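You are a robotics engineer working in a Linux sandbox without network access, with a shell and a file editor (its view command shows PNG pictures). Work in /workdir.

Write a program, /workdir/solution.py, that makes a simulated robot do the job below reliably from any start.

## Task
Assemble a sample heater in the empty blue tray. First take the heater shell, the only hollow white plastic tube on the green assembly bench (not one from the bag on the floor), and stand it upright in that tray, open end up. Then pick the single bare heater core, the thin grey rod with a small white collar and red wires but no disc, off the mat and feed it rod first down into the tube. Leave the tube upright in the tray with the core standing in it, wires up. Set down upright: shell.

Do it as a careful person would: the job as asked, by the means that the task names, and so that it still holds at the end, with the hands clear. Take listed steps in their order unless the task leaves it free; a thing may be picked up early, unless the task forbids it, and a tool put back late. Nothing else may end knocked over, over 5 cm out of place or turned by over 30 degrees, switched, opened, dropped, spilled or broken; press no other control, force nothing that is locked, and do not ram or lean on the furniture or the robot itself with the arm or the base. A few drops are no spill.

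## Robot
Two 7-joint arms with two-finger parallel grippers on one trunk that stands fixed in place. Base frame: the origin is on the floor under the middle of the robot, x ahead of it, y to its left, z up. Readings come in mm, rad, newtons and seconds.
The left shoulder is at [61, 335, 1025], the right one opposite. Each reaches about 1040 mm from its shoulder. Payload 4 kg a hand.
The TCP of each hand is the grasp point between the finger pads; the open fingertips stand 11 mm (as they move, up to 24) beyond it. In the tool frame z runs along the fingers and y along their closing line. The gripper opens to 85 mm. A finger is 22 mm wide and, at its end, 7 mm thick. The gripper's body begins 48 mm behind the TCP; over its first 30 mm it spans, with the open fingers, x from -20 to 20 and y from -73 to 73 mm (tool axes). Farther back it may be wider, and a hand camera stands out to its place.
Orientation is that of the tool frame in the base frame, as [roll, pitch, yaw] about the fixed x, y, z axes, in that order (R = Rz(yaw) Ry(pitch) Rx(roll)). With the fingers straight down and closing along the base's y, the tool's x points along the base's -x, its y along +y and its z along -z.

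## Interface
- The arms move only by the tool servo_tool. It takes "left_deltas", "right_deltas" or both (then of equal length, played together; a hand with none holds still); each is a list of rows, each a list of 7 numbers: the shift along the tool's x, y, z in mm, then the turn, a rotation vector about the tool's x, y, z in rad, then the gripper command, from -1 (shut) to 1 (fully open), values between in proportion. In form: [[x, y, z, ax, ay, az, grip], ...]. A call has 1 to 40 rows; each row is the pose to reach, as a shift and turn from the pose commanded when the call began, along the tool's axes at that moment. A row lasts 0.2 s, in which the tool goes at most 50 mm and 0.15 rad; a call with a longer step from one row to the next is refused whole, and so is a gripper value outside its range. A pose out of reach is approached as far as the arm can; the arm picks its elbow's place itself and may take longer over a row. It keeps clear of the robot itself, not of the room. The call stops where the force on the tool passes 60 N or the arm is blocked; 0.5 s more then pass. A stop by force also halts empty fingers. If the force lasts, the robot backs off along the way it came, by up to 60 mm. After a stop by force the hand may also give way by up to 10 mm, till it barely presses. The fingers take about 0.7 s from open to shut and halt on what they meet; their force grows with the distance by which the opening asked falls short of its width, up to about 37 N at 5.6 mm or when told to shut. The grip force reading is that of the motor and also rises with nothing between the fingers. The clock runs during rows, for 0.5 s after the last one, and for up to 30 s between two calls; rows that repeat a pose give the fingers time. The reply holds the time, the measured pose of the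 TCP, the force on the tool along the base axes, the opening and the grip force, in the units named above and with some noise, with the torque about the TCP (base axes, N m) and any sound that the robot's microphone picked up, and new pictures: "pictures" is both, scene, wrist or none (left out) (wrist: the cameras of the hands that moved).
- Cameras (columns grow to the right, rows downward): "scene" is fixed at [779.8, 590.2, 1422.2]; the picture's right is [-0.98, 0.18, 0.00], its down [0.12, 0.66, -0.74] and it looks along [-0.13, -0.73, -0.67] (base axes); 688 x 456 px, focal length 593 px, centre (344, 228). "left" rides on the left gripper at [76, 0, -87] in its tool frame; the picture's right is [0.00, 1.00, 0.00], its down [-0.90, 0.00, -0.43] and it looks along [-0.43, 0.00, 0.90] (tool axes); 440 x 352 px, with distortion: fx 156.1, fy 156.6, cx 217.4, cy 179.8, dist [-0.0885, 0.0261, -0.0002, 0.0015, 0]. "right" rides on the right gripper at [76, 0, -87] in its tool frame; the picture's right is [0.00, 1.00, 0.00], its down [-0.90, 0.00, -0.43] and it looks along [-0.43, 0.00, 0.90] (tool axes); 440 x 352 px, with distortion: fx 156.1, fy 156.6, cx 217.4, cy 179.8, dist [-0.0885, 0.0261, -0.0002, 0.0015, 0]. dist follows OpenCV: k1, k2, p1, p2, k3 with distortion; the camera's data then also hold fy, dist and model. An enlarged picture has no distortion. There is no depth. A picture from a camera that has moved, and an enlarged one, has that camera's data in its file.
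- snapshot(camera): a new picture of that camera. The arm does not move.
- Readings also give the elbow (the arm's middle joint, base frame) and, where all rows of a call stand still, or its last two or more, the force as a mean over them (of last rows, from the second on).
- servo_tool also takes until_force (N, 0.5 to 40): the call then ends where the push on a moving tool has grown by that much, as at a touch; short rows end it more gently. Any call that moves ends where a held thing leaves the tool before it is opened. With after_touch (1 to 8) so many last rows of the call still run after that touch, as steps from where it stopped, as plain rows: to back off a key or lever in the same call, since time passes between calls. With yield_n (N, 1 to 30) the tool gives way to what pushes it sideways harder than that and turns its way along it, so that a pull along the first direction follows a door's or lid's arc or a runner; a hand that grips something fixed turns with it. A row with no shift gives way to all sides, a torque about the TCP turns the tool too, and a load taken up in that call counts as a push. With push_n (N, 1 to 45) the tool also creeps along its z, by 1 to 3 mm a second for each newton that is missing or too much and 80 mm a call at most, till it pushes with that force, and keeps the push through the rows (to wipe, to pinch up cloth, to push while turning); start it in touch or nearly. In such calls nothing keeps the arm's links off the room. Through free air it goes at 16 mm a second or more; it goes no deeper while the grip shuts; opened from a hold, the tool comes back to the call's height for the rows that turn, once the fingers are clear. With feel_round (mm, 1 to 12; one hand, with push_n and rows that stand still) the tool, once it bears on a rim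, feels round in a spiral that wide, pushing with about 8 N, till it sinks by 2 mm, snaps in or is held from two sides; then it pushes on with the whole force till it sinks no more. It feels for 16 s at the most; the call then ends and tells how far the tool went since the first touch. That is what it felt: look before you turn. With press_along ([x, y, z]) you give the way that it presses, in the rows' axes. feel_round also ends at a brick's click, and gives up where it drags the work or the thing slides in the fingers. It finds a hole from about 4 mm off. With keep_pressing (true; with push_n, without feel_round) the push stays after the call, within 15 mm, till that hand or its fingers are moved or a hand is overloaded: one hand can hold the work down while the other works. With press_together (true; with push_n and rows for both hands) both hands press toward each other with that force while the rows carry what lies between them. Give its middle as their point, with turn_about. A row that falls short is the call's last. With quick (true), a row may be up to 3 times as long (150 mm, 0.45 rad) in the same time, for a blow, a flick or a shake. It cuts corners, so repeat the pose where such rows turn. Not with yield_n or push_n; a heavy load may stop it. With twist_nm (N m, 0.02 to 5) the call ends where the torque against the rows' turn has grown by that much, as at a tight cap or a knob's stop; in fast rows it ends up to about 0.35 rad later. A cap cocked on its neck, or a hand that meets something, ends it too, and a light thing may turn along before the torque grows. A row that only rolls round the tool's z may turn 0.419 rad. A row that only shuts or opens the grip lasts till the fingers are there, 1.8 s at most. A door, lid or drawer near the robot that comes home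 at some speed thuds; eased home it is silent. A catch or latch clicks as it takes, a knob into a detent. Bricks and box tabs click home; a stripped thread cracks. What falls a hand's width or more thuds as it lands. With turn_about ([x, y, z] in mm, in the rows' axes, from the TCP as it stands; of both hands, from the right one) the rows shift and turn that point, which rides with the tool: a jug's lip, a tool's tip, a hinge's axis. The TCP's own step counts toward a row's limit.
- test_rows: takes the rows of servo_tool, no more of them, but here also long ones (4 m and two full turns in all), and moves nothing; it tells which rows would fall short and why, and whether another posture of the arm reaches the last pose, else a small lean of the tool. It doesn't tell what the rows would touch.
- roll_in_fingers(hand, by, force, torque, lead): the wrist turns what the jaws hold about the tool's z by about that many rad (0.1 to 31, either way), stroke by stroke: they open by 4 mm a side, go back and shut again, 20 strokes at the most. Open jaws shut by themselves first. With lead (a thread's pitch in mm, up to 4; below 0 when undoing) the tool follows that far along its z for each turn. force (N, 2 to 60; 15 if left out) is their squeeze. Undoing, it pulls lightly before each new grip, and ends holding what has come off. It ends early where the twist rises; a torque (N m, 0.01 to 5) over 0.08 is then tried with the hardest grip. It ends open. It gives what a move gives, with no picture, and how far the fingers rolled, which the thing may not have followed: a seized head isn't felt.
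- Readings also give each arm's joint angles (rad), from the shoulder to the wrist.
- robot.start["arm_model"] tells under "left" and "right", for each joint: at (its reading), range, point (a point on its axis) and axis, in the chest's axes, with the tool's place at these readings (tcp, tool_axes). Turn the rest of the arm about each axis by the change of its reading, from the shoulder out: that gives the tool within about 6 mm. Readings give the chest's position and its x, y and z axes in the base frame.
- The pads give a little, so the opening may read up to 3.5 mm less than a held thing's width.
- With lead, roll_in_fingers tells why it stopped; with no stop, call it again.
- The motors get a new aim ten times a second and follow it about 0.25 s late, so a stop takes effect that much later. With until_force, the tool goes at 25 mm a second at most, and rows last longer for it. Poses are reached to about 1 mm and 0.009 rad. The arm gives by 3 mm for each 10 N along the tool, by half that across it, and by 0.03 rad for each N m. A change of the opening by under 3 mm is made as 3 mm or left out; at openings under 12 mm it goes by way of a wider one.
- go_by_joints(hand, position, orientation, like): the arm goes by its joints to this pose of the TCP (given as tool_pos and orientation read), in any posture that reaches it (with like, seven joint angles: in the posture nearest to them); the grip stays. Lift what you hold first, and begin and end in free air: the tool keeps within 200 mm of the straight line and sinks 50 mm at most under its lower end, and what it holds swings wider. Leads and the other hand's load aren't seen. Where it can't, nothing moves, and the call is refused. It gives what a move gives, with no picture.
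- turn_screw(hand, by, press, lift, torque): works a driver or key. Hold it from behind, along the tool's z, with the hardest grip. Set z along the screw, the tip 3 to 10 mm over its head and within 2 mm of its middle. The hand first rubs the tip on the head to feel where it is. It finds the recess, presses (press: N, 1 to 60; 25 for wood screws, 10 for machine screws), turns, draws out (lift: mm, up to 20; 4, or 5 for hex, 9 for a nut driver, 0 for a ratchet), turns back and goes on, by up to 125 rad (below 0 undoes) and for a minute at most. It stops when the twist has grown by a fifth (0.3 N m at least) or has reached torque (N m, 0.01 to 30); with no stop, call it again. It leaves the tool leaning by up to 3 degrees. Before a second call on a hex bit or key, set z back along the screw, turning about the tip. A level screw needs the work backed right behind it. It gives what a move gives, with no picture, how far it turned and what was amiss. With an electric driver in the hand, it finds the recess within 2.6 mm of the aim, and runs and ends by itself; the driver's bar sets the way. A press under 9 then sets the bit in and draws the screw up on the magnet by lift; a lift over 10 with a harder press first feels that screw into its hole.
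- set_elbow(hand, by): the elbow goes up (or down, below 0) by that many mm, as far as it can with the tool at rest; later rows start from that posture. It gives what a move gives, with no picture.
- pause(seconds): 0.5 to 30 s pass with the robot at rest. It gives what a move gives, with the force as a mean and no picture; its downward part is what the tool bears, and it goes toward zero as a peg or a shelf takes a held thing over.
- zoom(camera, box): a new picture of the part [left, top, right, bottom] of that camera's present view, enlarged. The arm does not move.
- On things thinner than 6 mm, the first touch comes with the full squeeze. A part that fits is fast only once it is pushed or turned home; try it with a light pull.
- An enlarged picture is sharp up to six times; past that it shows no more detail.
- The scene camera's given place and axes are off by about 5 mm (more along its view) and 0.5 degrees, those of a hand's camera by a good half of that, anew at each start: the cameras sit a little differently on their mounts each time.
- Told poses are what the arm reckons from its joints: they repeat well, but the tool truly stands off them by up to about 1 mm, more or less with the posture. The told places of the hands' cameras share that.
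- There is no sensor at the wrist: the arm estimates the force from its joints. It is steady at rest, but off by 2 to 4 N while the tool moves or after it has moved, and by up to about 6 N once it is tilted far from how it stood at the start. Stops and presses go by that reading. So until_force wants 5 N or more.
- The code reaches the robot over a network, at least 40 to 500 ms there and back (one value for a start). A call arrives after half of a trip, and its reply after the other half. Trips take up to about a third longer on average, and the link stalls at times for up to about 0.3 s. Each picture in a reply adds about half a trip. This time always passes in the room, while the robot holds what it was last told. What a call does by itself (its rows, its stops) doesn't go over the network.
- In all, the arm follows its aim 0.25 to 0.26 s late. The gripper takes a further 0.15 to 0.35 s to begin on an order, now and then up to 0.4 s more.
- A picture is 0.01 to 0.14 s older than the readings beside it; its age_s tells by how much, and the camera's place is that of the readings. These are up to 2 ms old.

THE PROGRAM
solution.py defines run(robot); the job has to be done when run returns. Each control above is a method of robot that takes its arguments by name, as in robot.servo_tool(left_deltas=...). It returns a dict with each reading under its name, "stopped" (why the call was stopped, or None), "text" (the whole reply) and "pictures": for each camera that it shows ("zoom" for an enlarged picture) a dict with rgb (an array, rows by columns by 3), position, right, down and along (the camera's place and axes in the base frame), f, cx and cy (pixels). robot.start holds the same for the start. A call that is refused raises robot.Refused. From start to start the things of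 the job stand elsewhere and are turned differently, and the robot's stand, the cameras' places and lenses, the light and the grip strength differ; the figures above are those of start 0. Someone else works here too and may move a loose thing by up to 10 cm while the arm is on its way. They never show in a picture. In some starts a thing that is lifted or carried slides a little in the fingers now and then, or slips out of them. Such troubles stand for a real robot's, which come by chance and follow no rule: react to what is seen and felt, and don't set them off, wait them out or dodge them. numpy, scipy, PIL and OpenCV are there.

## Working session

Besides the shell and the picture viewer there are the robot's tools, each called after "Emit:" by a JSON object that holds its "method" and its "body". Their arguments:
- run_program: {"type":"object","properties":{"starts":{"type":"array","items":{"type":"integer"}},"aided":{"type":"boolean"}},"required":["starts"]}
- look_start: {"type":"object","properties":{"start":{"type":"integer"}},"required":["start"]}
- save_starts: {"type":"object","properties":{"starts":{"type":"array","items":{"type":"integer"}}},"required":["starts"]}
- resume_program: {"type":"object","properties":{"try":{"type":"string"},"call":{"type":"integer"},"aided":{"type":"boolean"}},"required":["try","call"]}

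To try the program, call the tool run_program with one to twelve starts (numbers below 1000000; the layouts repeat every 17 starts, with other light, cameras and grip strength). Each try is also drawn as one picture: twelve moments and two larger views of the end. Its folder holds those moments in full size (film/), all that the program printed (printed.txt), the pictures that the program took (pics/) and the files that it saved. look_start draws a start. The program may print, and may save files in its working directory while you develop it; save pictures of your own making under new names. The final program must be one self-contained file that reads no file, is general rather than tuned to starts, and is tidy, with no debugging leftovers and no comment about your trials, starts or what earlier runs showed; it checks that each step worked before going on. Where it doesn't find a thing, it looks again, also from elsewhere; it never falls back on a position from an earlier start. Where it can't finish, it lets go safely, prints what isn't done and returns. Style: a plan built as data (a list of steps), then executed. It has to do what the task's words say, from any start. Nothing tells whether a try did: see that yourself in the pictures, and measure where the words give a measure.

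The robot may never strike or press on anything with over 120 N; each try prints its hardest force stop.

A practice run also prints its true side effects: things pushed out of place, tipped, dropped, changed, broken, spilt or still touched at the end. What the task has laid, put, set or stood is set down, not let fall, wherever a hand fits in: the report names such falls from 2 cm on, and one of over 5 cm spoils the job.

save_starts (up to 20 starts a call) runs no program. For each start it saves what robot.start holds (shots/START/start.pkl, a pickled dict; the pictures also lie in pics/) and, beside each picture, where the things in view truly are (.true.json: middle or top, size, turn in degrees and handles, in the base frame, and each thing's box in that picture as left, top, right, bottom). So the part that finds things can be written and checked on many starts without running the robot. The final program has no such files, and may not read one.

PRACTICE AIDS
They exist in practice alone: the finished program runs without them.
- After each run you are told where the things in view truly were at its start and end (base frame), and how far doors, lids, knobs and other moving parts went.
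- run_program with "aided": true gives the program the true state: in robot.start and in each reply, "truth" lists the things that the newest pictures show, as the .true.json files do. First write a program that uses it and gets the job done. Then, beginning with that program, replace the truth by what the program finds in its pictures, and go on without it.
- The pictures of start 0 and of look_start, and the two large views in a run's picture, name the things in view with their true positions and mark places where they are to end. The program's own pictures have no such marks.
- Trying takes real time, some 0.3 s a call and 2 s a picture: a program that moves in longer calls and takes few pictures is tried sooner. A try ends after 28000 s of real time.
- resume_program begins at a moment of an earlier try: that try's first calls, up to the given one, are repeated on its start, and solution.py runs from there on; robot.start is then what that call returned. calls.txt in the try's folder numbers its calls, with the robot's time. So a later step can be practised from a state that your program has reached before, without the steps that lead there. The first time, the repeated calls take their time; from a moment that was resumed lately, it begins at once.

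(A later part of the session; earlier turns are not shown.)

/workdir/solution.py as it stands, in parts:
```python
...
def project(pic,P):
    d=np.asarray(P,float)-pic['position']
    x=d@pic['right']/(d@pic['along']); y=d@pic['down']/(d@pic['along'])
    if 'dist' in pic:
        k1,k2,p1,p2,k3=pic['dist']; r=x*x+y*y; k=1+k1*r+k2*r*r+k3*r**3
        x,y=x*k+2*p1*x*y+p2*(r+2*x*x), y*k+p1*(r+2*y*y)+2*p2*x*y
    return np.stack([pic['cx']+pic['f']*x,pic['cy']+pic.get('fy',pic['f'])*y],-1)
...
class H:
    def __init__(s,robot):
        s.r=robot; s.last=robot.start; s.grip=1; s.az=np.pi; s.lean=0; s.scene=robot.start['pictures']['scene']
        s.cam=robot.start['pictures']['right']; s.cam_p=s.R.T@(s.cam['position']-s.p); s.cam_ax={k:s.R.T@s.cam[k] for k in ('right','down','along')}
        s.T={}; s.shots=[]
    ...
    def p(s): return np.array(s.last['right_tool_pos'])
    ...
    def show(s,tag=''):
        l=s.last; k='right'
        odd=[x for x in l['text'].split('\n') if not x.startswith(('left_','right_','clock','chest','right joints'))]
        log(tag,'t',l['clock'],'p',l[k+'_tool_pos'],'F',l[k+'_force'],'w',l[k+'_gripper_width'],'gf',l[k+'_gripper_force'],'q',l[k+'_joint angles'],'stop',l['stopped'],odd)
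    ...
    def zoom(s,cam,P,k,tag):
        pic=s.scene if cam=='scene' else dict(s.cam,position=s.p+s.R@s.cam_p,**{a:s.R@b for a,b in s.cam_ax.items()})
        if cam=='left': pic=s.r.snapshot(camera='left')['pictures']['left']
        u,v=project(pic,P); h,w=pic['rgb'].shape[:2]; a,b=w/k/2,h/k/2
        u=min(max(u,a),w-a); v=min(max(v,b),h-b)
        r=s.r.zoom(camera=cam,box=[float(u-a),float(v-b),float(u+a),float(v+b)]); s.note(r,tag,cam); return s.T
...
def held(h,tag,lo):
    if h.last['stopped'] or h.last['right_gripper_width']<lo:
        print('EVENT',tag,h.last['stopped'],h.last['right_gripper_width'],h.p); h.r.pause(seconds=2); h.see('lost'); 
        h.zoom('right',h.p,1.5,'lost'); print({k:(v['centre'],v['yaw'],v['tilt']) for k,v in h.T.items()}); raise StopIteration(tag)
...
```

View /tmp/m.png

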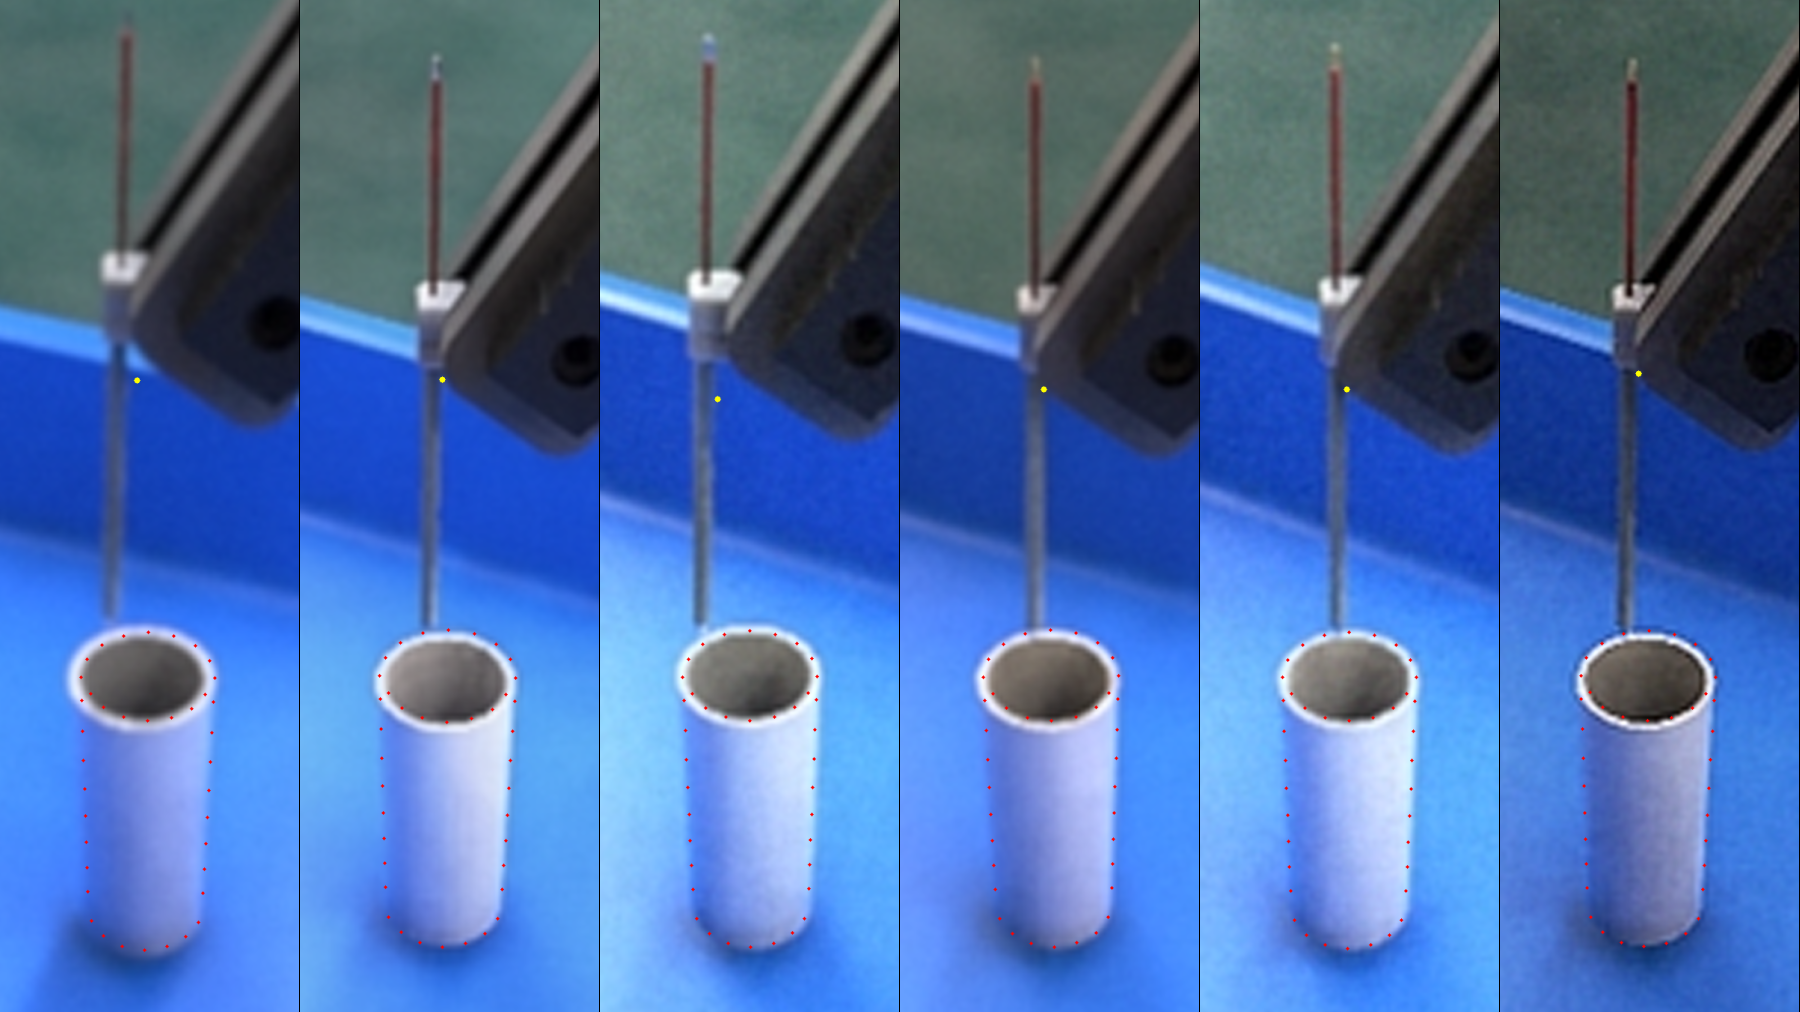

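```bash
mkdir -p /workdir/src && cd /workdir/src && cat > main.py <<'E'
"""Stand the heater shell in the empty blue tray and feed the bare heater core into it.

The right hand does the work; the left one lends its camera for a view from the side.
Lengths are in mm, angles in rad, places in the base frame. The job is the list PLAN at the end.
"""
from dataclasses import dataclass
from itertools import product
from typing import Callable, NamedTuple, Optional

import cv2
import numpy as np
from scipy.spatial.transform import Rotation

UP = np.array([0., 0., 1.])

MAT_Z, TRAY_FLOOR_Z = 750., 753.
WORK_MIDDLE, WORK_HALF = np.array([820., -90., MAT_Z]), 300.
SHELL_RADIUS, SHELL_LENGTH = 10.25, 50.

SHOULDER = np.array([60., 335., 1025.])
WRIST_TO_TCP, REACH, MAX_ROLL = 310., 722., 3.
FINGER_CORNER = np.array([-11., 0., 24.3])
POSTURES = {"left": [-.4, .3, -.3, 1.9, .6, .6, -1.], "right": [0., .4, -.3, 1.9, .2, .2, .2]}

ROUNDS = 8


class Setback(Exception):
    """A step did not work out."""


# ---------------------------------------------------------------- geometry

def unit(v):
    return v / (np.linalg.norm(v, axis=-1, keepdims=True) + 1e-9)


def level(angle):
    """The level unit vector(s) with that bearing."""
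    return np.stack([np.cos(angle), np.sin(angle), np.zeros_like(angle)], -1)


def bearing(v):
    return np.arctan2(v[1], v[0])


def wrap(angle):
    return (angle + np.pi) % (2 * np.pi) - np.pi


def apart(a, b):
    """Distance as seen from above."""
    return np.linalg.norm((a - b)[..., :2], axis=-1)


def at_height(point, z):
    return np.array([point[0], point[1], z])


def span(half, step):
    count = round(half / step)
    return np.arange(-count, count + 1) * step


def grid(*axes):
    return np.stack(np.meshgrid(*axes, indexing="ij"), -1).reshape(-1, len(axes))


class Pose(NamedTuple):
    """A tool pose with level jaws: the fingers lean from straight down toward the azimuth."""
    position: np.ndarray
    azimuth: float
    lean: float

    @property
    def frame(self):
        ahead, c, s = level(self.azimuth), np.cos(self.lean), np.sin(self.lean)
        x, z = ahead * c + UP * s, ahead * s - UP * c
        return np.column_stack([x, np.cross(z, x), z])

    @property
    def wrist(self):
        return self.position - WRIST_TO_TCP * self.frame[:, 2]

    def shifted(self, shift):
        return self._replace(position=self.position + shift)

    def backed_off(self):
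        return self.shifted(20 * UP - 60 * self.frame[:, 2])


def pose_with(tool_point, target, azimuth, lean):
    """The pose that brings a point given in the tool frame to the target."""
    pose = Pose(target, azimuth, lean)
    return pose.shifted(-pose.frame @ tool_point)


def hand_outline(opening):
    """Points on the fingers, the gripper's body and its camera, in the tool frame."""
    def slab(xs, ys, zs):
        return grid(*(np.linspace(a, b, int((b - a) / 12) + 2) for a, b in (xs, ys, zs)))
    inner = opening / 2
    finger = np.concatenate([slab((-11, 11), (inner, inner + 8), (0, 23)),
                             slab((-12, 12), (inner, inner + 22), (-25, -10)),
                             slab((-20, 20), (0, inner + 35), (-78, -40))])
    return np.concatenate([finger, finger * [1, -1, 1], slab((-55, -40), (-17, 17), (-120, -85)),
                           slab((76, 100), (-40, 40), (-130, -90)), slab((-46, 46), (-46, 46), (-140, -130))])


class Box(NamedTuple):
    """A blue thing with a rectangular top: the tray or the lidded tub."""
    half: tuple
    top: float
    centre: Optional[np.ndarray] = None
    yaw: float = 0.

    def inset(self, points):
        """How far the points lie inside the outline; negative outside."""
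        local = (points - self.centre) @ level(self.yaw + np.array([0, np.pi / 2])).T
        return (np.array(self.half) - np.abs(local)).min(-1)


class Part(NamedTuple):
    """The shell's middle or the core's collar, and the direction of the end that must go down."""
    point: np.ndarray
    axis: np.ndarray

    @property
    def upright(self):
        return self.axis[2] < -.7


TRAY, TUB = Box((142.5, 107.5), 786.), Box((49., 49.), 803.)


# ---------------------------------------------------------------- pictures

class View:
    """An undistorted picture that can be read at places in the room."""

    def __init__(self, picture, eye_shift):
        self.rgb = picture["rgb"].astype(np.float32)
        self.eye = np.asarray(picture["position"], float) + eye_shift
        self.axes = np.column_stack([picture[k] for k in ("right", "down", "along")])
        self.focal, self.middle = picture["f"], np.array([picture["cx"], picture["cy"]]) - .5
        self.layers = {}

    def project(self, points):
        local = (points - self.eye) @ self.axes
        return self.middle + self.focal * local[..., :2] / np.maximum(local[..., 2:], 1.)

    def shows(self, points):
        pixels = self.project(points)
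        return np.all((pixels >= 1) & (pixels <= np.array(self.rgb.shape[1::-1]) - 2), -1)

    def scale(self, point):
        """Pixels to the mm at that place."""
        return self.focal / max((point - self.eye) @ self.axes[:, 2], 50.)

    def blur_for(self, point, slack):
        """The blur, in pixels, that forgives a miss of `slack` mm at that place."""
        return round(max(.6, slack * self.scale(point)), 1)

    def blurred(self, blur):
        if blur not in self.layers:
            self.layers[blur] = cv2.GaussianBlur(self.rgb, (0, 0), blur)
        return self.layers[blur]

    def edges(self, blur, faint):
        """Edge directions as double angles, near full length where contrast passes `faint`."""
        if (blur, faint) not in self.layers:
            gain = np.hypot(blur, 1.) * .31
            gx, gy = (cv2.Sobel(self.blurred(blur), -1, i, 1 - i) * gain for i in (1, 0))
            xx, yy, xy = (gx * gx).sum(-1), (gy * gy).sum(-1), (gx * gy).sum(-1)
            self.layers[blur, faint] = np.dstack([yy - xx, -2 * xy]) / (xx + yy + faint ** 2)[..., None]
        return self.layers[blur, faint]

    @staticmethod
    def sample(layer, pixels):
        flat = pixels.reshape(-1, 2).astype(np.float32)
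        rows = np.pad(flat, ((0, -len(flat) % 1024), (0, 0))).reshape(-1, 1024, 2)
        values = cv2.remap(layer, rows, None, cv2.INTER_LINEAR).reshape(-1, layer.shape[2])
        return values[:len(flat)].reshape(*pixels.shape[:-1], -1)

    def colours(self, points, blur=.6):
        return self.sample(self.blurred(blur), self.project(points))

    def edge_match(self, points, tangents, blur, faint):
        """From -1 to 1: whether an edge runs along each tangent at each point."""
        pixels = self.project(points)
        run = unit(self.project(points + .1 * tangents) - pixels)
        edge = self.sample(self.edges(blur, faint), pixels)
        return edge[..., 0] * (run[..., 0] ** 2 - run[..., 1] ** 2) + edge[..., 1] * 2 * run[..., 0] * run[..., 1]


def in_batches(match, trials):
    return np.concatenate([match(trials[i:i + 4000]) for i in range(0, len(trials), 4000)])


def best_fit(match, guess, *steps):
    """The best match on a grid of steps round the guess, and its score."""
    trials = guess + grid(*steps)
    scores = in_batches(match, trials)
    best = trials[scores.argmax()]
    near = np.all(np.abs(trials - best) <= [4.1 * np.ptp(s) / max(len(s) - 1, 1) for s in steps], 1)
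    weights = near * np.exp((scores - scores.max()) / .005)
    return weights @ trials / weights.sum(), scores.max()


def soft(value, half_at):
    return value / (np.abs(value) + half_at)


def blend(marks):
    """One score out of several marks; the weakest counts most."""
    return .6 * marks.mean(0) + .4 * marks.min(0)


def fit_pads(view, position, frame, opening):
    """Where a hand camera truly sits, from where it sees its own pads: (shift of the eye, score)."""
    sides = grid([0., 5.], np.linspace(-14, 17, 8), [0.], [1.])
    ends = grid(np.linspace(.8, 4.2, 4), [-16., 19.], [1.], [0.])
    y, z, run_y, run_z = np.concatenate([sides, ends]).T
    y = opening / 2 + 1.5 + y
    points = np.concatenate([np.column_stack([np.full_like(y, 11), s * y, z]) for s in (-1, 1)])
    tangents = np.tile(np.column_stack([0 * y, run_y, run_z]), (2, 1))
    points, tangents = position + points @ frame.T, tangents @ frame.T
    sight = unit(position - view.eye)
    axes = np.stack([frame[:, 1], np.cross(sight, frame[:, 1]), sight])

    def match(slack, faint):
        blur = view.blur_for(position, slack)
        return lambda shifts: view.edge_match(points - (shifts @ axes)[:, None], tangents, blur, faint).mean(1)

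    shift, _ = best_fit(match(.5, 30), np.zeros(3), span(9, .6), span(9, .6), span(9, 1.5))
    shift, score = best_fit(match(.25, 60), shift, span(1.2, .12), span(1.2, .12), span(3, .3))
    return shift @ axes, score


def fit_box(views, box, middle, half):
    """Find a blue rectangle of the box's size, blue inside as well: (box, score)."""
    def outline(trials, inset):
        a, b = np.array(box.half) - inset
        run = np.linspace(-.8, .8, 10)
        local = np.concatenate([grid(run * a, [-b, b]), grid([-a, a], run * b)])
        along, across = level(trials[:, 2:]), level(trials[:, 2:] + np.pi / 2)
        centres = np.insert(trials[:, None, :2], 2, box.top, axis=2)
        return (centres + local[:, :1] * along + local[:, 1:] * across,
                np.where(np.arange(40)[:, None] < 20, along, across))

    def contrast(view, trials, margin):
        rings = [outline(trials, inset)[0] for inset in (margin, -margin, .6 * box.half[1])]
        inner, outer, floor = (np.clip(12 * (c[..., 2] - c[..., 1]) / (c[..., 2] + 40) - .7, 0, 1)
                               for c in map(view.colours, rings))
        return ((inner - outer) * view.shows(rings[1])).mean(1) * (.75 + .25 * floor.mean(1))

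    def rough(trials):
        return np.mean([contrast(view, trials, 22) for view in views], 0)

    def fine(trials):
        rims = sum(view.edge_match(*outline(trials, inset), 1., 25).mean(1) for view in views for inset in (0, 11))
        return rims + sum(contrast(view, trials, 6) for view in views)

    place, score = best_fit(rough, at_height(middle, 0), span(half, 20), span(half, 20), np.arange(0, np.pi, .157))
    place, _ = best_fit(fine, place, span(36, 3), span(36, 3), span(.24, .03))
    return box._replace(centre=at_height(place, box.top), yaw=place[2]), score


def shell_match(view, centres, axes, slack, faint):
    """How well the outline of a tube shows: its near end, half of its far end and both sides."""
    sight = view.eye - centres
    axes = axes * np.where((sight * axes).sum(-1, keepdims=True) < 0, -1, 1)
    side = unit(np.cross(axes, sight))[:, None]
    front, axes = np.cross(side, axes[:, None]), axes[:, None]
    ring, run = np.arange(16) * np.pi / 8, np.linspace(-21, 21, 8)
    angle = np.concatenate([ring, np.linspace(-1.2, 1.2, 7), np.full(8, 1.52), np.full(8, -1.52)])[:, None]
    height = np.concatenate([np.full(16, SHELL_LENGTH / 2), np.full(7, -SHELL_LENGTH / 2), run, run])[:, None]
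    radius = SHELL_RADIUS - np.pad(.8 * (np.cos(ring) > .1), (0, 23))[:, None]
    points = centres[:, None] + radius * (np.cos(angle) * front + np.sin(angle) * side) + height * axes
    tangents = np.where(np.arange(39)[:, None] < 23, np.cos(angle) * side - np.sin(angle) * front, axes)
    match = view.edge_match(points, tangents, view.blur_for(centres.mean(0), slack), faint)
    return .7 * match.mean(1) + .3 * np.min([m.mean(1) for m in np.split(match, [16, 23, 31], 1)], 0)


def fit_standing_shell(view, floor, half):
    """Find the shell upright within `half` of a place on the floor: (part, score)."""
    def match(slack, faint):
        return lambda centres: shell_match(view, centres, np.tile(UP, (len(centres), 1)), slack, faint)

    step = 1.5 if half < 100 else 2.2
    centre, score = best_fit(match(.55 * step, 25), floor + UP * SHELL_LENGTH / 2,
                             span(half, step), span(half, step), [0.])
    centre, _ = best_fit(match(.35, 70), centre, span(2.5, .25), span(2.5, .25), [0.])
    return Part(centre, -UP), score


def openness(view, end, outward):
    """From -1 to 1: how much darker an end of the shell is within its rim than on the rim."""
    side = unit(np.cross(outward, view.eye - end))
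    turn = np.arange(16)[:, None] * np.pi / 8
    ring = np.cos(turn) * side + np.sin(turn) * np.cross(side, outward)
    rim, bore = (view.colours(end + np.array(radii)[:, None, None] * ring).mean(-1)
                 for radii in ([9., 9.5, 10., 10.5], [6., 7.5]))
    return np.median(soft(rim.max(0) - bore.mean(0), 20))


def fit_lying_shell(view, floor, half):
    """Find the shell on its side within `half` of a place on the floor: (part, score)."""
    def match(slack, faint):
        return lambda trials: shell_match(view, trials[:, :3], level(trials[:, 3]), slack, faint)

    place = np.append(floor + UP * SHELL_RADIUS, 0)
    place, _ = best_fit(match(2., 25), place, span(half, 4), span(half, 4), [0.], np.arange(0, np.pi, .2))
    place, score = best_fit(match(.8, 25), place, span(6, 1), span(6, 1), [0.], span(.2, .025))
    centre, axis = place[:3], level(place[3])
    facing = axis * np.sign(axis @ (view.eye - centre))
    is_open = openness(view, centre + facing * SHELL_LENGTH / 2, facing) > .4
    return Part(centre, -facing if is_open else facing), score


def core_marks(view, collars, axes, slack):
    """Marks from 0 to 1 for: a rod, a wire, the wire being red, a white collar, no disc."""
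    blur = view.blur_for(collars.mean(0), slack)
    gap = 1.5 + 1.6 * blur / view.scale(collars.mean(0))
    side = unit(np.cross(axes, view.eye - collars))[:, None]

    def colours(along, across):
        local = grid(along, across)
        return view.colours(collars[:, None] + local[:, :1] * axes[:, None] + local[:, 1:] * side, blur)

    def line(along):
        middle = colours(along, [0.])
        a, b = middle - colours(along, [-gap]), middle - colours(along, [gap])
        contrast = 2 * (a * b).sum(-1) / ((a * a).sum(-1) + (b * b).sum(-1) + 600)
        return contrast.clip(0).mean(1), middle[..., 0] - middle[..., 1]

    rod, rod_redness = line(np.linspace(7, 43, 10))
    wire, wire_redness = line(np.linspace(-7, -25, 7))
    red = soft(wire_redness - np.median(rod_redness, 1, keepdims=True), 12).mean(1)
    white = colours([-2., 2.], [-2., 2.]).min(-1)
    collar = soft(white - colours([-4.5 - gap, 4.5 + gap], [-1 - gap, 1 + gap]).min(-1), 20).min(1)
    beside = colours(span(12, 1.), [-6.7, 6.7]).min(-1).reshape(len(collars), -1, 2).min(2)
    ground = np.median(beside, 1)
    bare = 1 - 1.5 * (beside.max(1) - ground) / np.maximum(white.mean(1) - ground, 5)
    return np.stack([rod, wire, red, collar, bare]).clip(0)


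def fit_lying_cores(view, floor, half):
    """Try the core's shape at the small white spots within `half`: [(part, score)], best first."""
    def match(slack):
        return lambda trials: blend(core_marks(view, trials[:, :3], level(trials[:, 3]), slack))

    offsets = span(half + 15, 1.5)
    points = floor + grid(offsets, offsets, [3.])
    white = view.colours(points).min(-1).reshape(len(offsets), -1)
    spot = cv2.GaussianBlur(white, (0, 0), 1.3) - cv2.medianBlur(white.astype(np.uint8), 15)
    peaks = np.flatnonzero((spot == cv2.dilate(spot, np.ones((7, 7)))).ravel() & view.shows(points))
    peaks = peaks[np.argsort(-spot.ravel()[peaks])[:int(half / 4) + 5]]
    fits = [best_fit(match(.9), np.append(points[i], 0), span(1.5, 1.5), span(1.5, 1.5), [0.], span(np.pi, .06))
            for i in peaks]
    fits = [best_fit(match(.5), place, span(2.4, .4), span(2.4, .4), [0.], span(.09, .015))
            for place, _ in sorted(fits, key=lambda fit: -fit[1])[:4]]
    return [(Part(place[:3], level(place[3])), score) for place, score in sorted(fits, key=lambda fit: -fit[1])]


def fit_upright_core(view, guess, across, rod_shows):
    """Find a core that points down near the guess, shifted and tilted along `across`: (part, score)."""
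    def parts(trials):
        axes = unit(guess.axis + trials[..., 1:2] * across)
        return Part(guess.point + trials[..., :1] * across + trials[..., 2:] * axes, axes)

    def match(slack):
        return lambda trials: blend(core_marks(view, *parts(trials), slack)[0 if rod_shows else 1:3])

    shift, tilt, slide = (14, .7, 16) if rod_shows else (7, .3, 4)
    place, _ = best_fit(match(.7), np.zeros(3), span(shift, .8), span(tilt, .025), span(slide, 4))
    place, score = best_fit(match(.4), place, span(1.2, .15), span(.04, .005), span(3, 1.5))
    return parts(place), score


def free_mat(view):
    """Places with nothing but green mat round them."""
    places = WORK_MIDDLE + grid(span(200, 20), span(200, 20), [0.])
    red, green, blue = np.moveaxis(view.colours(places[:, None] + grid(span(50, 10), span(50, 10), [0.])), -1, 0)
    return places[((green > red + 6) & (green > blue - 12)).mean(1) > .95]


# ---------------------------------------------------------------- the robot

class Arm:
    """One arm, its gripper and the camera on it."""

    def __init__(self, robot, side):
        self.robot, self.side = robot, side
        self.shoulder = SHOULDER * [1, 1 if side == "left" else -1, 1]
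        self.read(robot.start)
        self.opening = self.width
        self.lens = robot.start["pictures"][side]
        self.eye = self.frame.T @ (np.asarray(self.lens["position"]) - self.position)
        self.eye_axes = self.frame.T @ np.column_stack([self.lens[k] for k in ("right", "down", "along")])
        self.eye_error = np.zeros(3)

    def read(self, reply):
        self.position = np.array(reply[f"{self.side}_tool_pos"], float)
        self.frame = Rotation.from_euler("xyz", reply[f"{self.side}_orientation"]).as_matrix()
        self.width = reply[f"{self.side}_gripper_width"]
        self.stopped = reply.get("stopped")

    @property
    def pose(self):
        return Pose(self.position, bearing(self.frame[:, 1]) + np.pi / 2, np.arctan2(self.frame[2, 0], -self.frame[2, 2]))

    def heading(self, point):
        return bearing(point - self.shoulder)

    def roll(self, pose):
        """The pose's azimuth, counted from the way that the arm points."""
        return wrap(pose.azimuth - self.heading(pose.position))

    def stretch(self, pose):
        return np.linalg.norm(pose.wrist - self.shoulder)

    def reaches(self, pose):
        return self.stretch(pose) <= REACH and abs(self.roll(pose)) <= MAX_ROLL

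    def is_at(self, pose):
        turn = Rotation.from_matrix(self.frame.T @ pose.frame).magnitude()
        return np.linalg.norm(self.position - pose.position) < 2.5 and turn < .04

    def path(self, goal, step):
        """Poses from here to the goal that keep the wrist in reach and its roll off the joint's end."""
        start = self.pose
        first, last = (self.heading(p.position) + self.roll(p) for p in (start, goal))
        turn = np.hypot(last - first, goal.lean - start.lean)
        count = int(max((np.linalg.norm(goal.position - start.position) + 100 * turn) / step, turn / .12)) + 1
        limit = max(REACH - 20, self.stretch(start), self.stretch(goal))
        for share in np.arange(1, count + 1) / count:
            pose = Pose(start.position + share * (goal.position - start.position),
                        first + share * (last - first), start.lean + share * (goal.lean - start.lean))
            out = pose.wrist - self.shoulder
            excess = np.hypot(*out[:2]) - np.sqrt(max(limit ** 2 - out[2] ** 2, 0))
            yield pose.shifted(-max(excess, 0) * level(bearing(out)))

    def servo(self, rows, **options):
        grip = float(np.clip(self.opening / 42.5 - 1, -1, 1))
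        deltas = [[*map(float, row), grip] for row in rows]
        self.read(self.robot.servo_tool(**{f"{self.side}_deltas": deltas}, **options))

    def move_toward(self, goal, step, **options):
        rows = [[*self.frame.T @ (pose.position - self.position),
                 *Rotation.from_matrix(self.frame.T @ pose.frame).as_rotvec()] for pose in self.path(goal, step)]
        self.servo(rows[:40], **options)

    def move(self, goal, step=30, **options):
        for _ in range(3):
            self.move_toward(goal, step, **options)
            if self.is_at(goal):
                return
            if self.stopped:
                raise Setback(f"the {self.side} arm stopped: {self.stopped}")
        raise Setback(f"the {self.side} arm fell short")

    def unwind(self, goal):
        """Go to the pose by the joints, into the working posture."""
        if self.position[2] < goal.position[2] - 60:
            self.move_toward(self.pose._replace(position=at_height(self.position, goal.position[2])), 25)
        try:
            self.read(self.robot.go_by_joints(hand=self.side, position=goal.position.tolist(), like=POSTURES[self.side],
                                              orientation=Rotation.from_matrix(goal.frame).as_euler("xyz").tolist()))
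        except self.robot.Refused:
            self.move(goal)

    def grip(self, opening):
        self.opening = opening
        self.servo([np.zeros(6)])

    def look(self, point, radius):
        """An enlarged picture that shows about `radius` round the point."""
        local = (self.frame.T @ (point - self.position) - self.eye) @ self.eye_axes
        depth = max(local[2], 30.)
        slope = local[:2] / depth
        bend = np.polyval([self.lens["dist"][1], self.lens["dist"][0], 1], slope @ slope)
        middle = np.array([self.lens["cx"], self.lens["cy"]]) + self.lens["f"] * bend * slope
        size = np.array(self.lens["rgb"].shape[1::-1], float)
        half = size * np.clip(self.lens["f"] * radius / depth / size[1], 1 / 12, 1 / 2)
        middle = np.clip(middle, half, size - half)
        reply = self.robot.zoom(camera=self.side, box=[*map(float, middle - half), *map(float, middle + half)])
        return View(reply["pictures"]["zoom"], self.frame @ self.eye_error)

    def calibrate(self):
        view = self.look(self.position, 42)
        shift, score = fit_pads(view, self.position, self.frame, self.width)
        if score > .45:
            self.eye_error = self.eye_error + self.frame.T @ shift


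# ---------------------------------------------------------------- the job

@dataclass(frozen=True)
class Kind:
    """How a kind of part is gripped."""
    name: str
    opening: float        # of the jaws on their way to it
    squeeze: float        # the opening asked for, to hold it
    widths: tuple         # between which the jaws halt on a good grip
    least_width: float    # under which the jaws are empty
    lift: float


SHELL = Kind("shell", opening=50, squeeze=18, widths=(19, 24), least_width=19, lift=60)
CORE = Kind("core", opening=26, squeeze=0, widths=(4, 9), least_width=.6, lift=100)

LOOKOUT = Pose(np.array([570., -150., 950.]), .17, .7)
LEFT_LOOKOUT = Pose(np.array([540., 360., 1000.]), -.9, .85)


class Grasp(NamedTuple):
    pose: Pose
    opening: float
    usable: bool          # whether the hand can bring the part upright from it


class Held(NamedTuple):
    kind: Kind
    part: Part            # in the tool frame
    origin: np.ndarray    # the place on the floor that it was taken from
    grasp: Grasp
    height: float         # of the part's point over the floor, as it was taken


class Job:
    """What is known about the bench, and the actions that the plan is made of."""

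    def __init__(self, robot):
        self.right, self.left = Arm(robot, "right"), Arm(robot, "left")
        self.tray = self.tub = self.held = None
        self.parts = {}
        self.free_places = np.zeros((0, 3))
        self.tried = []

    # ------------------------------------------------------------ what holds

    def shell_stands_in_tray(self):
        shell = self.parts.get(SHELL)
        return (shell is not None and shell.upright and self.tray.inset(shell.point) > 40
                and apart(shell.point, self.right.shoulder) < 900)

    def core_stands_in_shell(self):
        return self.shell_stands_in_tray() and CORE in self.parts and self.parts[CORE].upright

    def floor(self, point):
        return at_height(point, TRAY_FLOOR_Z if self.tray.inset(point) > 0 else MAT_Z)

    def intrusion(self, pose, opening, kind):
        """How deep the hand would be in the tray's wall, the tub, the bench or, for the core, the shell."""
        points = pose.position + hand_outline(opening) @ pose.frame.T
        z = points[:, 2]
        inset = self.tray.inset(points)
        wall = np.interp(z, [TRAY_FLOOR_Z, TRAY.top], [30, 18])
        depths = [MAT_Z - z, np.minimum(TRAY.top + 4 - z, np.minimum(inset + 6, wall - inset))]
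        if self.tub:
            depths.append(np.minimum(TUB.top + 4 - z, self.tub.inset(points) + 6))
        if kind is CORE and SHELL in self.parts:
            middle = self.parts[SHELL].point
            depths.append(2 * np.minimum(middle[2] + 30 - z, 28 - apart(points, middle)))
        return max(np.max(depths), 0)

    # ------------------------------------------------------------ looking

    def lookouts(self, kind=None):
        """Bring the right hand to one place after another; gives the area to search from each."""
        known = [self.parts[kind].point] if kind in self.parts else []
        known += [self.tray.centre] if self.tray else []
        around = list(WORK_MIDDLE + grid([-90, 90], [-160, 160], [0.]))
        self.travel(LOOKOUT)
        yield WORK_MIDDLE, WORK_HALF
        for place, turn in [*product(known, (-.6, .6)), *product(around, (0.,))]:
            azimuth = self.right.heading(place) + turn
            pose = Pose(at_height(place - 150 * level(azimuth), 900), azimuth, .8)
            if self.right.reaches(pose):
                self.travel(pose)
                yield place, 160

    def see_tray(self, middle, half):
        views = [arm.look(middle, half + 170) for arm in (self.left, self.right)]
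        tray, score = fit_box(views, TRAY, middle, half)
        if score > .42:
            self.tray = tray
        return score > .42

    def see_shell(self, arm, place, half):
        """The shell, standing or lying, within `half` of the place; None if it doesn't show."""
        floor = self.floor(place)
        view = arm.look(floor + 20 * UP, half + 40)
        if half > 40:
            for fit in (fit_standing_shell, fit_lying_shell):
                shell = self.see_shell(arm, fit(view, floor, half)[0].point, 20)
                if shell:
                    return shell
            return None
        standing, lying = (fit(view, floor, half) for fit in (fit_standing_shell, fit_lying_shell))
        shell, score = standing if standing[1] > lying[1] - .05 else lying
        return shell if score > .5 else None

    def see_core(self, arm, place, half):
        """The bare core, lying within `half` of the place; None if it doesn't show."""
        floor = self.floor(place)
        fits = fit_lying_cores(arm.look(floor, half + 45), floor, half)
        if half > 40:
            closer = (self.see_core(arm, core.point, 10) for core, score in fits if score > .45)
            return next(filter(None, closer), None)
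        return fits[0][0] if fits and fits[0][1] > .65 else None

    def see_core_in_shell(self, arm):
        """The core, if a red wire stands up out of the shell's mouth."""
        mouth = self.parts[SHELL].point + UP * SHELL_LENGTH / 2
        view = arm.look(mouth, 55)
        across = unit(np.cross(UP, view.eye - mouth))
        core, score = fit_upright_core(view, Part(mouth - 3 * UP, -UP), across, rod_shows=False)
        return core if score > .5 else None

    def see(self, kind, place, half):
        """Look for a part with the right hand's camera and note where it is."""
        part = (self.see_shell if kind is SHELL else self.see_core)(self.right, place, half)
        if part:
            self.parts[kind] = part
        return part

    # ------------------------------------------------------------ handling

    def travel(self, goal):
        """Move the empty right hand, staying above the things on the bench."""
        arm = self.right
        if arm.is_at(goal):
            return
        if apart(arm.position, goal.position) > 30 or abs(wrap(arm.pose.azimuth - goal.azimuth)) > .3:
            if arm.position[2] < 850:
                arm.move_toward(arm.pose._replace(position=at_height(arm.position, 860)), 25)
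            if goal.position[2] < 850:
                arm.move_toward(goal._replace(position=at_height(goal.position, 860)), 30)
        arm.move(goal)

    def carry(self, goal, step=30):
        self.right.move(goal, step)
        if self.right.width < self.held.kind.least_width:
            raise Setback(f"the {self.held.kind.name} slipped out of the fingers")

    def grasps(self, kind, part):
        """All ways to take the part, each with what speaks against it."""
        floor = self.floor(part.point)
        if part.upright:
            for turn, lean, opening in product(span(1.5, .25), (.9, .7, 1.05, .5), (kind.opening, 36)):
                azimuth = self.right.heading(floor) + turn
                pose = pose_with(FINGER_CORNER, floor + 19.5 * UP + 4.5 * level(azimuth), azimuth, lean)
                yield Grasp(pose, opening, True), abs(turn) + 3 * abs(lean - .9) + (kind.opening - opening) / 10
            return
        corner = floor + (UP * 1.5 - 4 * part.axis if kind is SHELL else UP * .2)
        for end, skew, lean in product((0, np.pi), span(.8, .2), (.96, .85, .75, 1.05, .6, .45, .3)):
            pose = pose_with(FINGER_CORNER, corner, bearing(part.axis) + end + skew, lean)
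            usable = end == 0 and skew == 0 and lean > .7
            yield Grasp(pose, kind.opening + 25 * abs(skew), usable), 6 * (not usable) + 5 * abs(skew) + 3 * abs(lean - .96)

    def choose_grasp(self, kind, part):
        def cost(grasp, drawback):
            depth = max(self.intrusion(pose, grasp.opening, kind) for pose in (grasp.pose, grasp.pose.backed_off()))
            failures = sum(np.abs(pose.frame - grasp.pose.frame).max() < .05 and apart(pose.position, grasp.pose.position) < 15
                           for pose in self.tried)
            return drawback + 1.5 * depth + .5 * failures ** 2

        options = [(cost(grasp, drawback), grasp) for grasp, drawback in self.grasps(kind, part)
                   if self.right.reaches(grasp.pose)]
        least, grasp = min(options, key=lambda option: option[0], default=(np.inf, None))
        if least > 30:
            raise Setback(f"the hand can't get at the {kind.name}")
        return grasp

    def line_up(self, kind):
        """Bring the open jaws just over the part, looking again at each stage in case it has moved."""
        arm = self.right
        for _ in range(5):
            expected = self.parts[kind]
            grasp = self.choose_grasp(kind, expected)
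            arm.opening = grasp.opening
            self.travel(grasp.pose.backed_off())
            part = self.see(kind, expected.point, 25) or self.see(kind, expected.point, 130)
            if not part:
                self.find(kind)
                continue
            if apart(part.point, expected.point) > 12 or part.axis @ expected.axis < .97:
                continue
            grasp = self.choose_grasp(kind, part)
            arm.opening = grasp.opening
            arm.move(grasp.pose.shifted(25 * UP), 20)
            if self.still_there(kind):
                return grasp
            arm.move(grasp.pose.backed_off(), 20)
        raise Setback(f"the hand could not line up with the {kind.name}")

    def still_there(self, kind):
        """Whether the part shows between the open fingers where it was last seen."""
        part = self.parts[kind]
        floor = self.floor(part.point)
        view = self.right.look(part.point, 50)
        if kind is CORE:
            fits = fit_lying_cores(view, floor, 8)[:1]
        else:
            fits = [(fit_standing_shell if part.upright else fit_lying_shell)(view, floor, 8)]
        return any(score > .4 and apart(seen.point, part.point) < 4.5 for seen, score in fits)

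    def take(self, kind):
        arm = self.right
        grasp = self.line_up(kind)
        part = self.parts[kind]
        self.tried.append(grasp.pose)
        arm.move(grasp.pose, 4, until_force=12)
        arm.grip(kind.squeeze)
        if not kind.widths[0] <= arm.width <= kind.widths[1]:
            arm.grip(grasp.opening)
            raise Setback(f"the fingers missed the {kind.name}")
        between_pads = np.array([1, 0, 1])
        in_hand = Part(arm.frame.T @ (part.point - arm.position) * between_pads,
                       unit(arm.frame.T @ part.axis * between_pads))
        floor = self.floor(part.point)
        self.held = Held(kind, in_hand, floor, grasp, part.point[2] - floor[2])
        self.carry(grasp.pose.shifted(kind.lift * UP), 20)

    def upright_pose(self, target):
        """The pose in which the held part stands upright with its point at the target."""
        point, axis = self.held.part
        lean = np.arctan2(-axis[0], axis[2])
        roll = 0 if lean > 0 else np.copysign(MAX_ROLL, self.right.roll(self.held.grasp.pose))
        return pose_with(point, target, self.right.heading(target) + roll, lean)

    def release(self):
        arm, opening = self.right, self.held.grasp.opening
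        arm.grip(min(arm.width + 14, opening))
        self.held = None
        arm.grip(opening)
        arm.move(arm.pose.backed_off(), 15)

    def set_down(self, pose):
        """Lower the held part until it is felt to rest near that pose, then let it go."""
        arm = self.right
        self.carry(pose.shifted(22 * UP), 20)
        for _ in range(2):
            arm.move_toward(pose.shifted(-12 * UP), 2, until_force=6)
            if arm.position[2] < pose.position[2] + 4:
                break
        if arm.position[2] > pose.position[2] + 18:
            raise Setback(f"the {self.held.kind.name} did not come down")
        self.release()

    def put_aside(self):
        """Put the held part on free mat as it was taken, but turned so that it is easy to take again."""
        arm = self.right
        kind, in_hand, origin, grasp, height = self.held
        others = [part.point for other, part in self.parts.items() if other is not kind]

        def cost(place, pose):
            axis = pose.frame @ in_hand.axis
            awkward = abs(wrap(bearing(axis) - arm.heading(place))) if abs(axis[2]) < .7 else 0
            return max(awkward, 1.) + apart(place, origin) / 2000

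        options = []
        for place, turn in product([origin, *self.free_places], span(2.2, .1)):
            pose = pose_with(in_hand.point, place + height * UP, arm.heading(place) + turn, grasp.pose.lean)
            if arm.reaches(pose) and all(apart(place, other) > 80 for other in others):
                options.append((cost(place, pose), place, pose))
        clear = (option[1:] for option in sorted(options, key=lambda option: option[0])
                 if not self.intrusion(option[2], grasp.opening, kind))
        place, pose = next(clear, (origin, grasp.pose))
        self.carry(pose.shifted(kind.lift * UP))
        self.parts[kind] = Part(place + height * UP, pose.frame @ in_hand.axis)
        self.set_down(pose)

    def aim_core(self):
        """Bring the rod upright over the shell's mouth, as both hand cameras see it."""
        for _ in range(6):
            expected = self.parts[SHELL].point
            pose = self.upright_pose(expected + 100 * UP)
            self.carry(pose)
            shell = self.see(SHELL, expected, 25) or self.see(SHELL, expected, 130)
            if shell and apart(shell.point, expected) > 15:
                self.see_tray(self.tray.centre, 120)
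            if not shell or not self.shell_stands_in_tray():
                raise Setback("the shell no longer stands in the tray")
            if apart(shell.point, expected) > 15:
                continue
            sideways = self.right.heading(shell.point) - np.pi / 2 + self.right.roll(pose) % np.pi
            sideways = pose.azimuth + np.pi / 2
            self.left.move(Pose(shell.point + 85 * UP - 170 * level(sideways), sideways, .96))
            for _ in range(4):
                self.carry(self.upright_pose(shell.point + 90 * UP), 15)
                miss = self.measure_core(shell)
                if miss is None:
                    break
                if miss < 2:
                    return
        raise Setback("the rod could not be aimed at the shell")

    def measure_core(self, shell):
        """See from the side how the core sits in the fingers; gives how far it is off the shell's axis."""
        arm = self.right
        view = self.left.look(shell.point + 50 * UP, 75)
        seen, score = fit_standing_shell(view, self.floor(shell.point), 20)
        if score < .45:
            return None
        view.eye += shell.point - seen.point
        point, axis = self.held.part
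        guess = Part(arm.position + arm.frame @ point, arm.frame @ axis)
        core, score = fit_upright_core(view, guess, level(arm.pose.azimuth), rod_shows=True)
        if score < .5:
            return None
        self.held = self.held._replace(part=Part(arm.frame.T @ (core.point - arm.position), arm.frame.T @ core.axis))
        return max(apart(core.point + along * core.axis, shell.point) for along in (0, 45))

    # ------------------------------------------------------------ the plan's actions

    def get_ready(self):
        self.left.unwind(LEFT_LOOKOUT)
        self.right.unwind(LOOKOUT)
        self.right.grip(50)
        self.right.calibrate()

    def survey(self):
        view = self.right.look(WORK_MIDDLE, WORK_HALF)
        self.free_places = free_mat(view)
        tub, score = fit_box([view], TUB, WORK_MIDDLE, WORK_HALF)
        self.tub = tub if score > .6 else None
        if not any(self.see_tray(*area) for area in self.lookouts()):
            raise Setback("the empty tray is not to be seen")

    def find(self, kind):
        for area in self.lookouts(kind):
            if self.see(kind, *area):
                return
            if kind is CORE and self.shell_stands_in_tray():
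                core = self.see_core_in_shell(self.right)
                if core:
                    self.parts[CORE] = core
                    return
        raise Setback(f"the {kind.name} is not to be seen")

    def pick(self, kind):
        for _ in range(4):
            self.take(kind)
            if self.held.grasp.usable:
                return
            self.put_aside()
        raise Setback(f"the {kind.name} could not be turned to suit the hand")

    def stand_shell(self):
        def target():
            place = self.floor(self.tray.centre) + UP * SHELL_LENGTH / 2
            excess = np.clip(apart(place, self.right.shoulder) - 860, 0, 60)
            return place - excess * level(self.right.heading(place))

        for _ in range(4):
            place = target()
            self.carry(self.upright_pose(place + SHELL.lift * UP))
            if not self.see_tray(self.tray.centre, 120):
                raise Setback("the tray is not to be seen")
            if apart(place, target()) < 15:
                break
        self.set_down(self.upright_pose(place))
        if not (self.see(SHELL, place, 25) and self.shell_stands_in_tray()):
            raise Setback("the shell does not stand in the tray")

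    def feed_core(self):
        self.aim_core()
        shell = self.parts[SHELL]
        mouth = shell.point + UP * SHELL_LENGTH / 2
        pose = self.upright_pose(mouth)
        tips = pose.position + (FINGER_CORNER + grid(np.arange(23.), [0.], [0.])) @ pose.frame.T
        over_rim = tips[apart(tips, mouth) < SHELL_RADIUS + 2.5, 2]
        self.carry(pose.shifted(UP * (mouth[2] + 2 - over_rim.min(initial=mouth[2]))), 8)
        self.release()
        core = self.see_core_in_shell(self.left)
        if not core:
            raise Setback("the core does not show in the shell")
        self.parts[CORE] = core

    def step_back(self):
        self.left.move(LEFT_LOOKOUT)
        self.travel(LOOKOUT)
        self.see_tray(self.tray.centre, 120)
        shell = self.see(SHELL, self.tray.centre, 130)
        if not (shell and self.shell_stands_in_tray() and self.see_core_in_shell(self.right)):
            raise Setback("the heater does not stand in the tray")

    def let_go(self):
        """After a setback: put down what the hand still holds and draw it back."""
        arm = self.right
        if self.held and arm.width >= self.held.kind.least_width:
            self.carry(arm.pose.shifted(UP * max(860 - arm.position[2], 0)), 15)
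            self.put_aside()
        self.held = None
        arm.move_toward(arm.pose.backed_off(), 15)


class Step(NamedTuple):
    aim: str
    action: Callable
    arguments: tuple = ()
    unless: Optional[Callable] = None


PLAN = [
    Step("bring both hands to where they see the bench", Job.get_ready),
    Step("find the empty blue tray", Job.survey),
    Step("find the shell", Job.find, (SHELL,)),
    Step("pick the shell up", Job.pick, (SHELL,), unless=Job.shell_stands_in_tray),
    Step("stand the shell upright in the tray", Job.stand_shell, unless=Job.shell_stands_in_tray),
    Step("find the bare core", Job.find, (CORE,)),
    Step("pick the core up", Job.pick, (CORE,), unless=Job.core_stands_in_shell),
    Step("feed the core into the shell", Job.feed_core, unless=Job.core_stands_in_shell),
    Step("take the hands clear and check the heater", Job.step_back),
]


def run(robot):
    """Work through the plan; after a setback, start it anew and skip what already holds."""
    job = Job(robot)
    for _ in range(ROUNDS):
        for index, step in enumerate(PLAN):
            try:
                if not (step.unless and step.unless(job)):
                    step.action(job, *step.arguments)
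            except (Setback, robot.Refused) as trouble:
                print(f"Could not {step.aim}: {trouble}.")
                break
        else:
            print("Done: the shell stands in the tray with the core in it.")
            return
        try:
            job.let_go()
        except (Setback, robot.Refused) as trouble:
            print(f"While letting go: {trouble}.")
    print("Not done: " + "; ".join(step.aim for step in PLAN[index:]) + ".")
E
cat > hooks.py <<'E'


# ======== development hooks ========
import time as _time
np.set_printoptions(precision=2, suppress=True, linewidth=250)
_state = dict(n=0, clock=0., truth={})
def _log(*a):
    with open('log.txt', 'a') as f: print('%6.1f #%d' % (_state['clock'], _state['n']), *a, file=f)
def _fmt(x):
    if isinstance(x, View): return 'view'
    if isinstance(x, Part): return 'P(%s %s)' % (x.point.round(1), x.axis.round(2))
    if isinstance(x, Pose): return 'pose(%s %.0f %.0f)' % (x.position.round(1), np.degrees(x.azimuth), np.degrees(x.lean))
    if isinstance(x, Box): return 'box(%s %.0f)' % (None if x.centre is None else x.centre.round(), np.degrees(x.yaw))
    if isinstance(x, Kind): return x.name
    if isinstance(x, Arm): return x.side
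    if isinstance(x, Job): return ''
    if isinstance(x, (tuple, list)): return '(' + ' '.join(map(_fmt, x)) + ')'
    if isinstance(x, (float, np.floating)): return '%.2f' % x
    if isinstance(x, np.ndarray) and x.size > 4: return 'arr%s' % (x.shape,)
    return str(x)
def _wrap(f, name, before=False):
    def g(*a, **k):
        if before: _log('>', name, _fmt(a))
        t = _time.process_time(); r = f(*a, **k)
        if not before: _log('   ', name, _fmt(a), '->', _fmt(r), 'cpu %.1f' % (_time.process_time() - t))
        return r
    return g
for _n in ('fit_pads', 'fit_box', 'fit_standing_shell', 'fit_lying_shell', 'fit_lying_cores', 'fit_upright_core', 'free_mat', 'openness'):
    globals()[_n] = _wrap(globals()[_n], _n)
for _n in ('choose_grasp', 'measure_core', 'still_there'): setattr(Job, _n, _wrap(getattr(Job, _n), _n))
for _n in ('take', 'put_aside', 'set_down', 'release', 'let_go', 'aim_core'): setattr(Job, _n, _wrap(getattr(Job, _n), _n, True))
PLAN = [s._replace(action=_wrap(s.action, s.aim.upper(), True)) for s in PLAN]
class _Spy:
    def __init__(self, robot): self.r = robot; self.start = robot.start; self.Refused = robot.Refused
    def __getattr__(self, name):
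        def call(**k):
            try: r = getattr(self.r, name)(**k)
            except self.r.Refused as e: _log('REFUSED', name, e); raise
            _state['n'] += 1; _state['clock'] = r.get('clock', _state['clock'])
            side = k.get('hand') or ('left' if 'left_deltas' in k else 'right')
            if side + '_tool_pos' in r:
                odd = [x for x in r['text'].split('\n') if 'reach' in x or 'sound' in x or 'hear' in x]
                _log(' ', name[:5], side, len(k.get(side + '_deltas', ())), r[side + '_tool_pos'], 'F', r[side + '_force'], 'w', r[side + '_gripper_width'], 'q', np.array(r[side + '_joint angles']), r['stopped'] or '', odd or '')
            elif name == 'zoom':
                T = {t['name'][-5:]: (t['centre'], t['yaw'], t.get('tilt')) for t in r.get('truth', ()) if t['centre'][0] < 1130 and t['name'] in ('plastic shell', 'wired heater core', 'spare tray')}
                _state['truth'].update(T); _log('  zoom', k['camera'], 'x%.1f' % (440 / (k['box'][2] - k['box'][0])), T or '')
            return r
        return call
_run = run
def run(robot):
    _run(_Spy(robot))
E
cat > /workdir/build.sh <<'E'
#!/bin/bash
cd /workdir
if [ "$1" = final ]; then cp src/main.py solution.py; else cat src/main.py src/hooks.py "$@" > solution.py; fi
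python3 -c "import solution" && echo built
E
chmod +x /workdir/build.sh; /workdir/build.sh; grep -h "" /workdir/start0/pics/000_left.json | head -c 700
```

```text
built
{"position": [367.7, 115.6, 1134.3], "right": [0.001, 1.0, -0.0003], "down": [0.9021, -0.0007, 0.4315], "along": [0.4315, -0.0007, -0.9021], "f": 156.1, "cx": 217.4, "cy": 179.8, "fy": 156.6, "dist": [-0.0885, 0.0261, -0.0002, 0.0015, 0], "model": "radial", "age_s": 0.092}
```

Emit:
{"method": "run_program", "body": {"starts": [200], "aided": true}}

```text
start 200: the program crashed; ended at 18 s after 4 calls; force stops 0; side effects: none; picture: runs/009_start200/film.png
truly, at the start (base frame, mm): plastic shell middle [891.0, -100.0, 775.0], turned 157.0 degrees; spare tray middle [728.0, 176.0, 768.0], turned 75.0 degrees; wired heater core middle [720.0, -88.0, 753.0], turned 0.0 degrees; first shell bore top [891.0, -100.0, 752.0], turned 157.0 degrees; crumpled empty polythene bag middle [739.0, -527.0, 768.0]
truly, at the end (base frame, mm): plastic shell middle [891.0, -100.0, 775.0], turned 157.0 degrees; spare tray middle [728.0, 176.0, 768.0], turned 75.0 degrees; wired heater core middle [720.0, -88.0, 753.0], turned 0.0 degrees; first shell bore top [891.0, -100.0, 752.0], turned 157.0 degrees; crumpled empty polythene bag middle [739.0, -527.0, 768.0]; finished heater unit middle [947.0, -284.0, 757.0], turned 0.0 degrees
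Traceback (most recent call last):
  File "solution.py", line 990, in run
    _run(_Spy(robot))
    ~~~~^^^^^^^^^^^^^
  File "solution.py", line 928, in run
    step.action(job, *step.arguments)
    ~~~~~~~~~~~^^^^^^^^^^^^^^^^^^^^^^
  File "solution.py", line 963, in g
    t = _time.process_time(); r = f(*a, **k)
                                  ~^^^^^^^^^
  File "solution.py", line 823, in get_ready
    self.right.calibrate()
    ~~~~~~~~~~~~~~~~~~~~^^
  File "solution.py", line 491, in calibrate
    view = self.look(self.position, 42)
  File "solution.py", line 487, in look
    reply = self.robot.zoom(camera=self.side, box=[*map(float, middle - half), *map(float, middle + half)])
  File "solution.py", line 984, in call
    T = {t['name'][-5:]: (t['centre'], t['yaw'], t.get('tilt')) for t in r.get('truth', ()) if t['centre'][0] < 1130 and t['name'] in ('plastic shell', 'wired heater core', 'spare tray')}
                                                                                               ~^^^^^^^^^^
KeyError: 'centre'
```

```bash
cd /workdir; sed -i "s/if t\['centre'\]\[0\] < 1130 and/if t.get('centre', [9999])[0] < 1130 and/" src/hooks.py; grep -n "9999" src/hooks.py | cut -c1-120; wc -l src/main.py; ./build.sh
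```

```text
45:                T = {t['name'][-5:]: (t['centre'], t['yaw'], t.get('tilt')) for t in r.get('truth', ()) if t.get('cen
939 src/main.py
built
```

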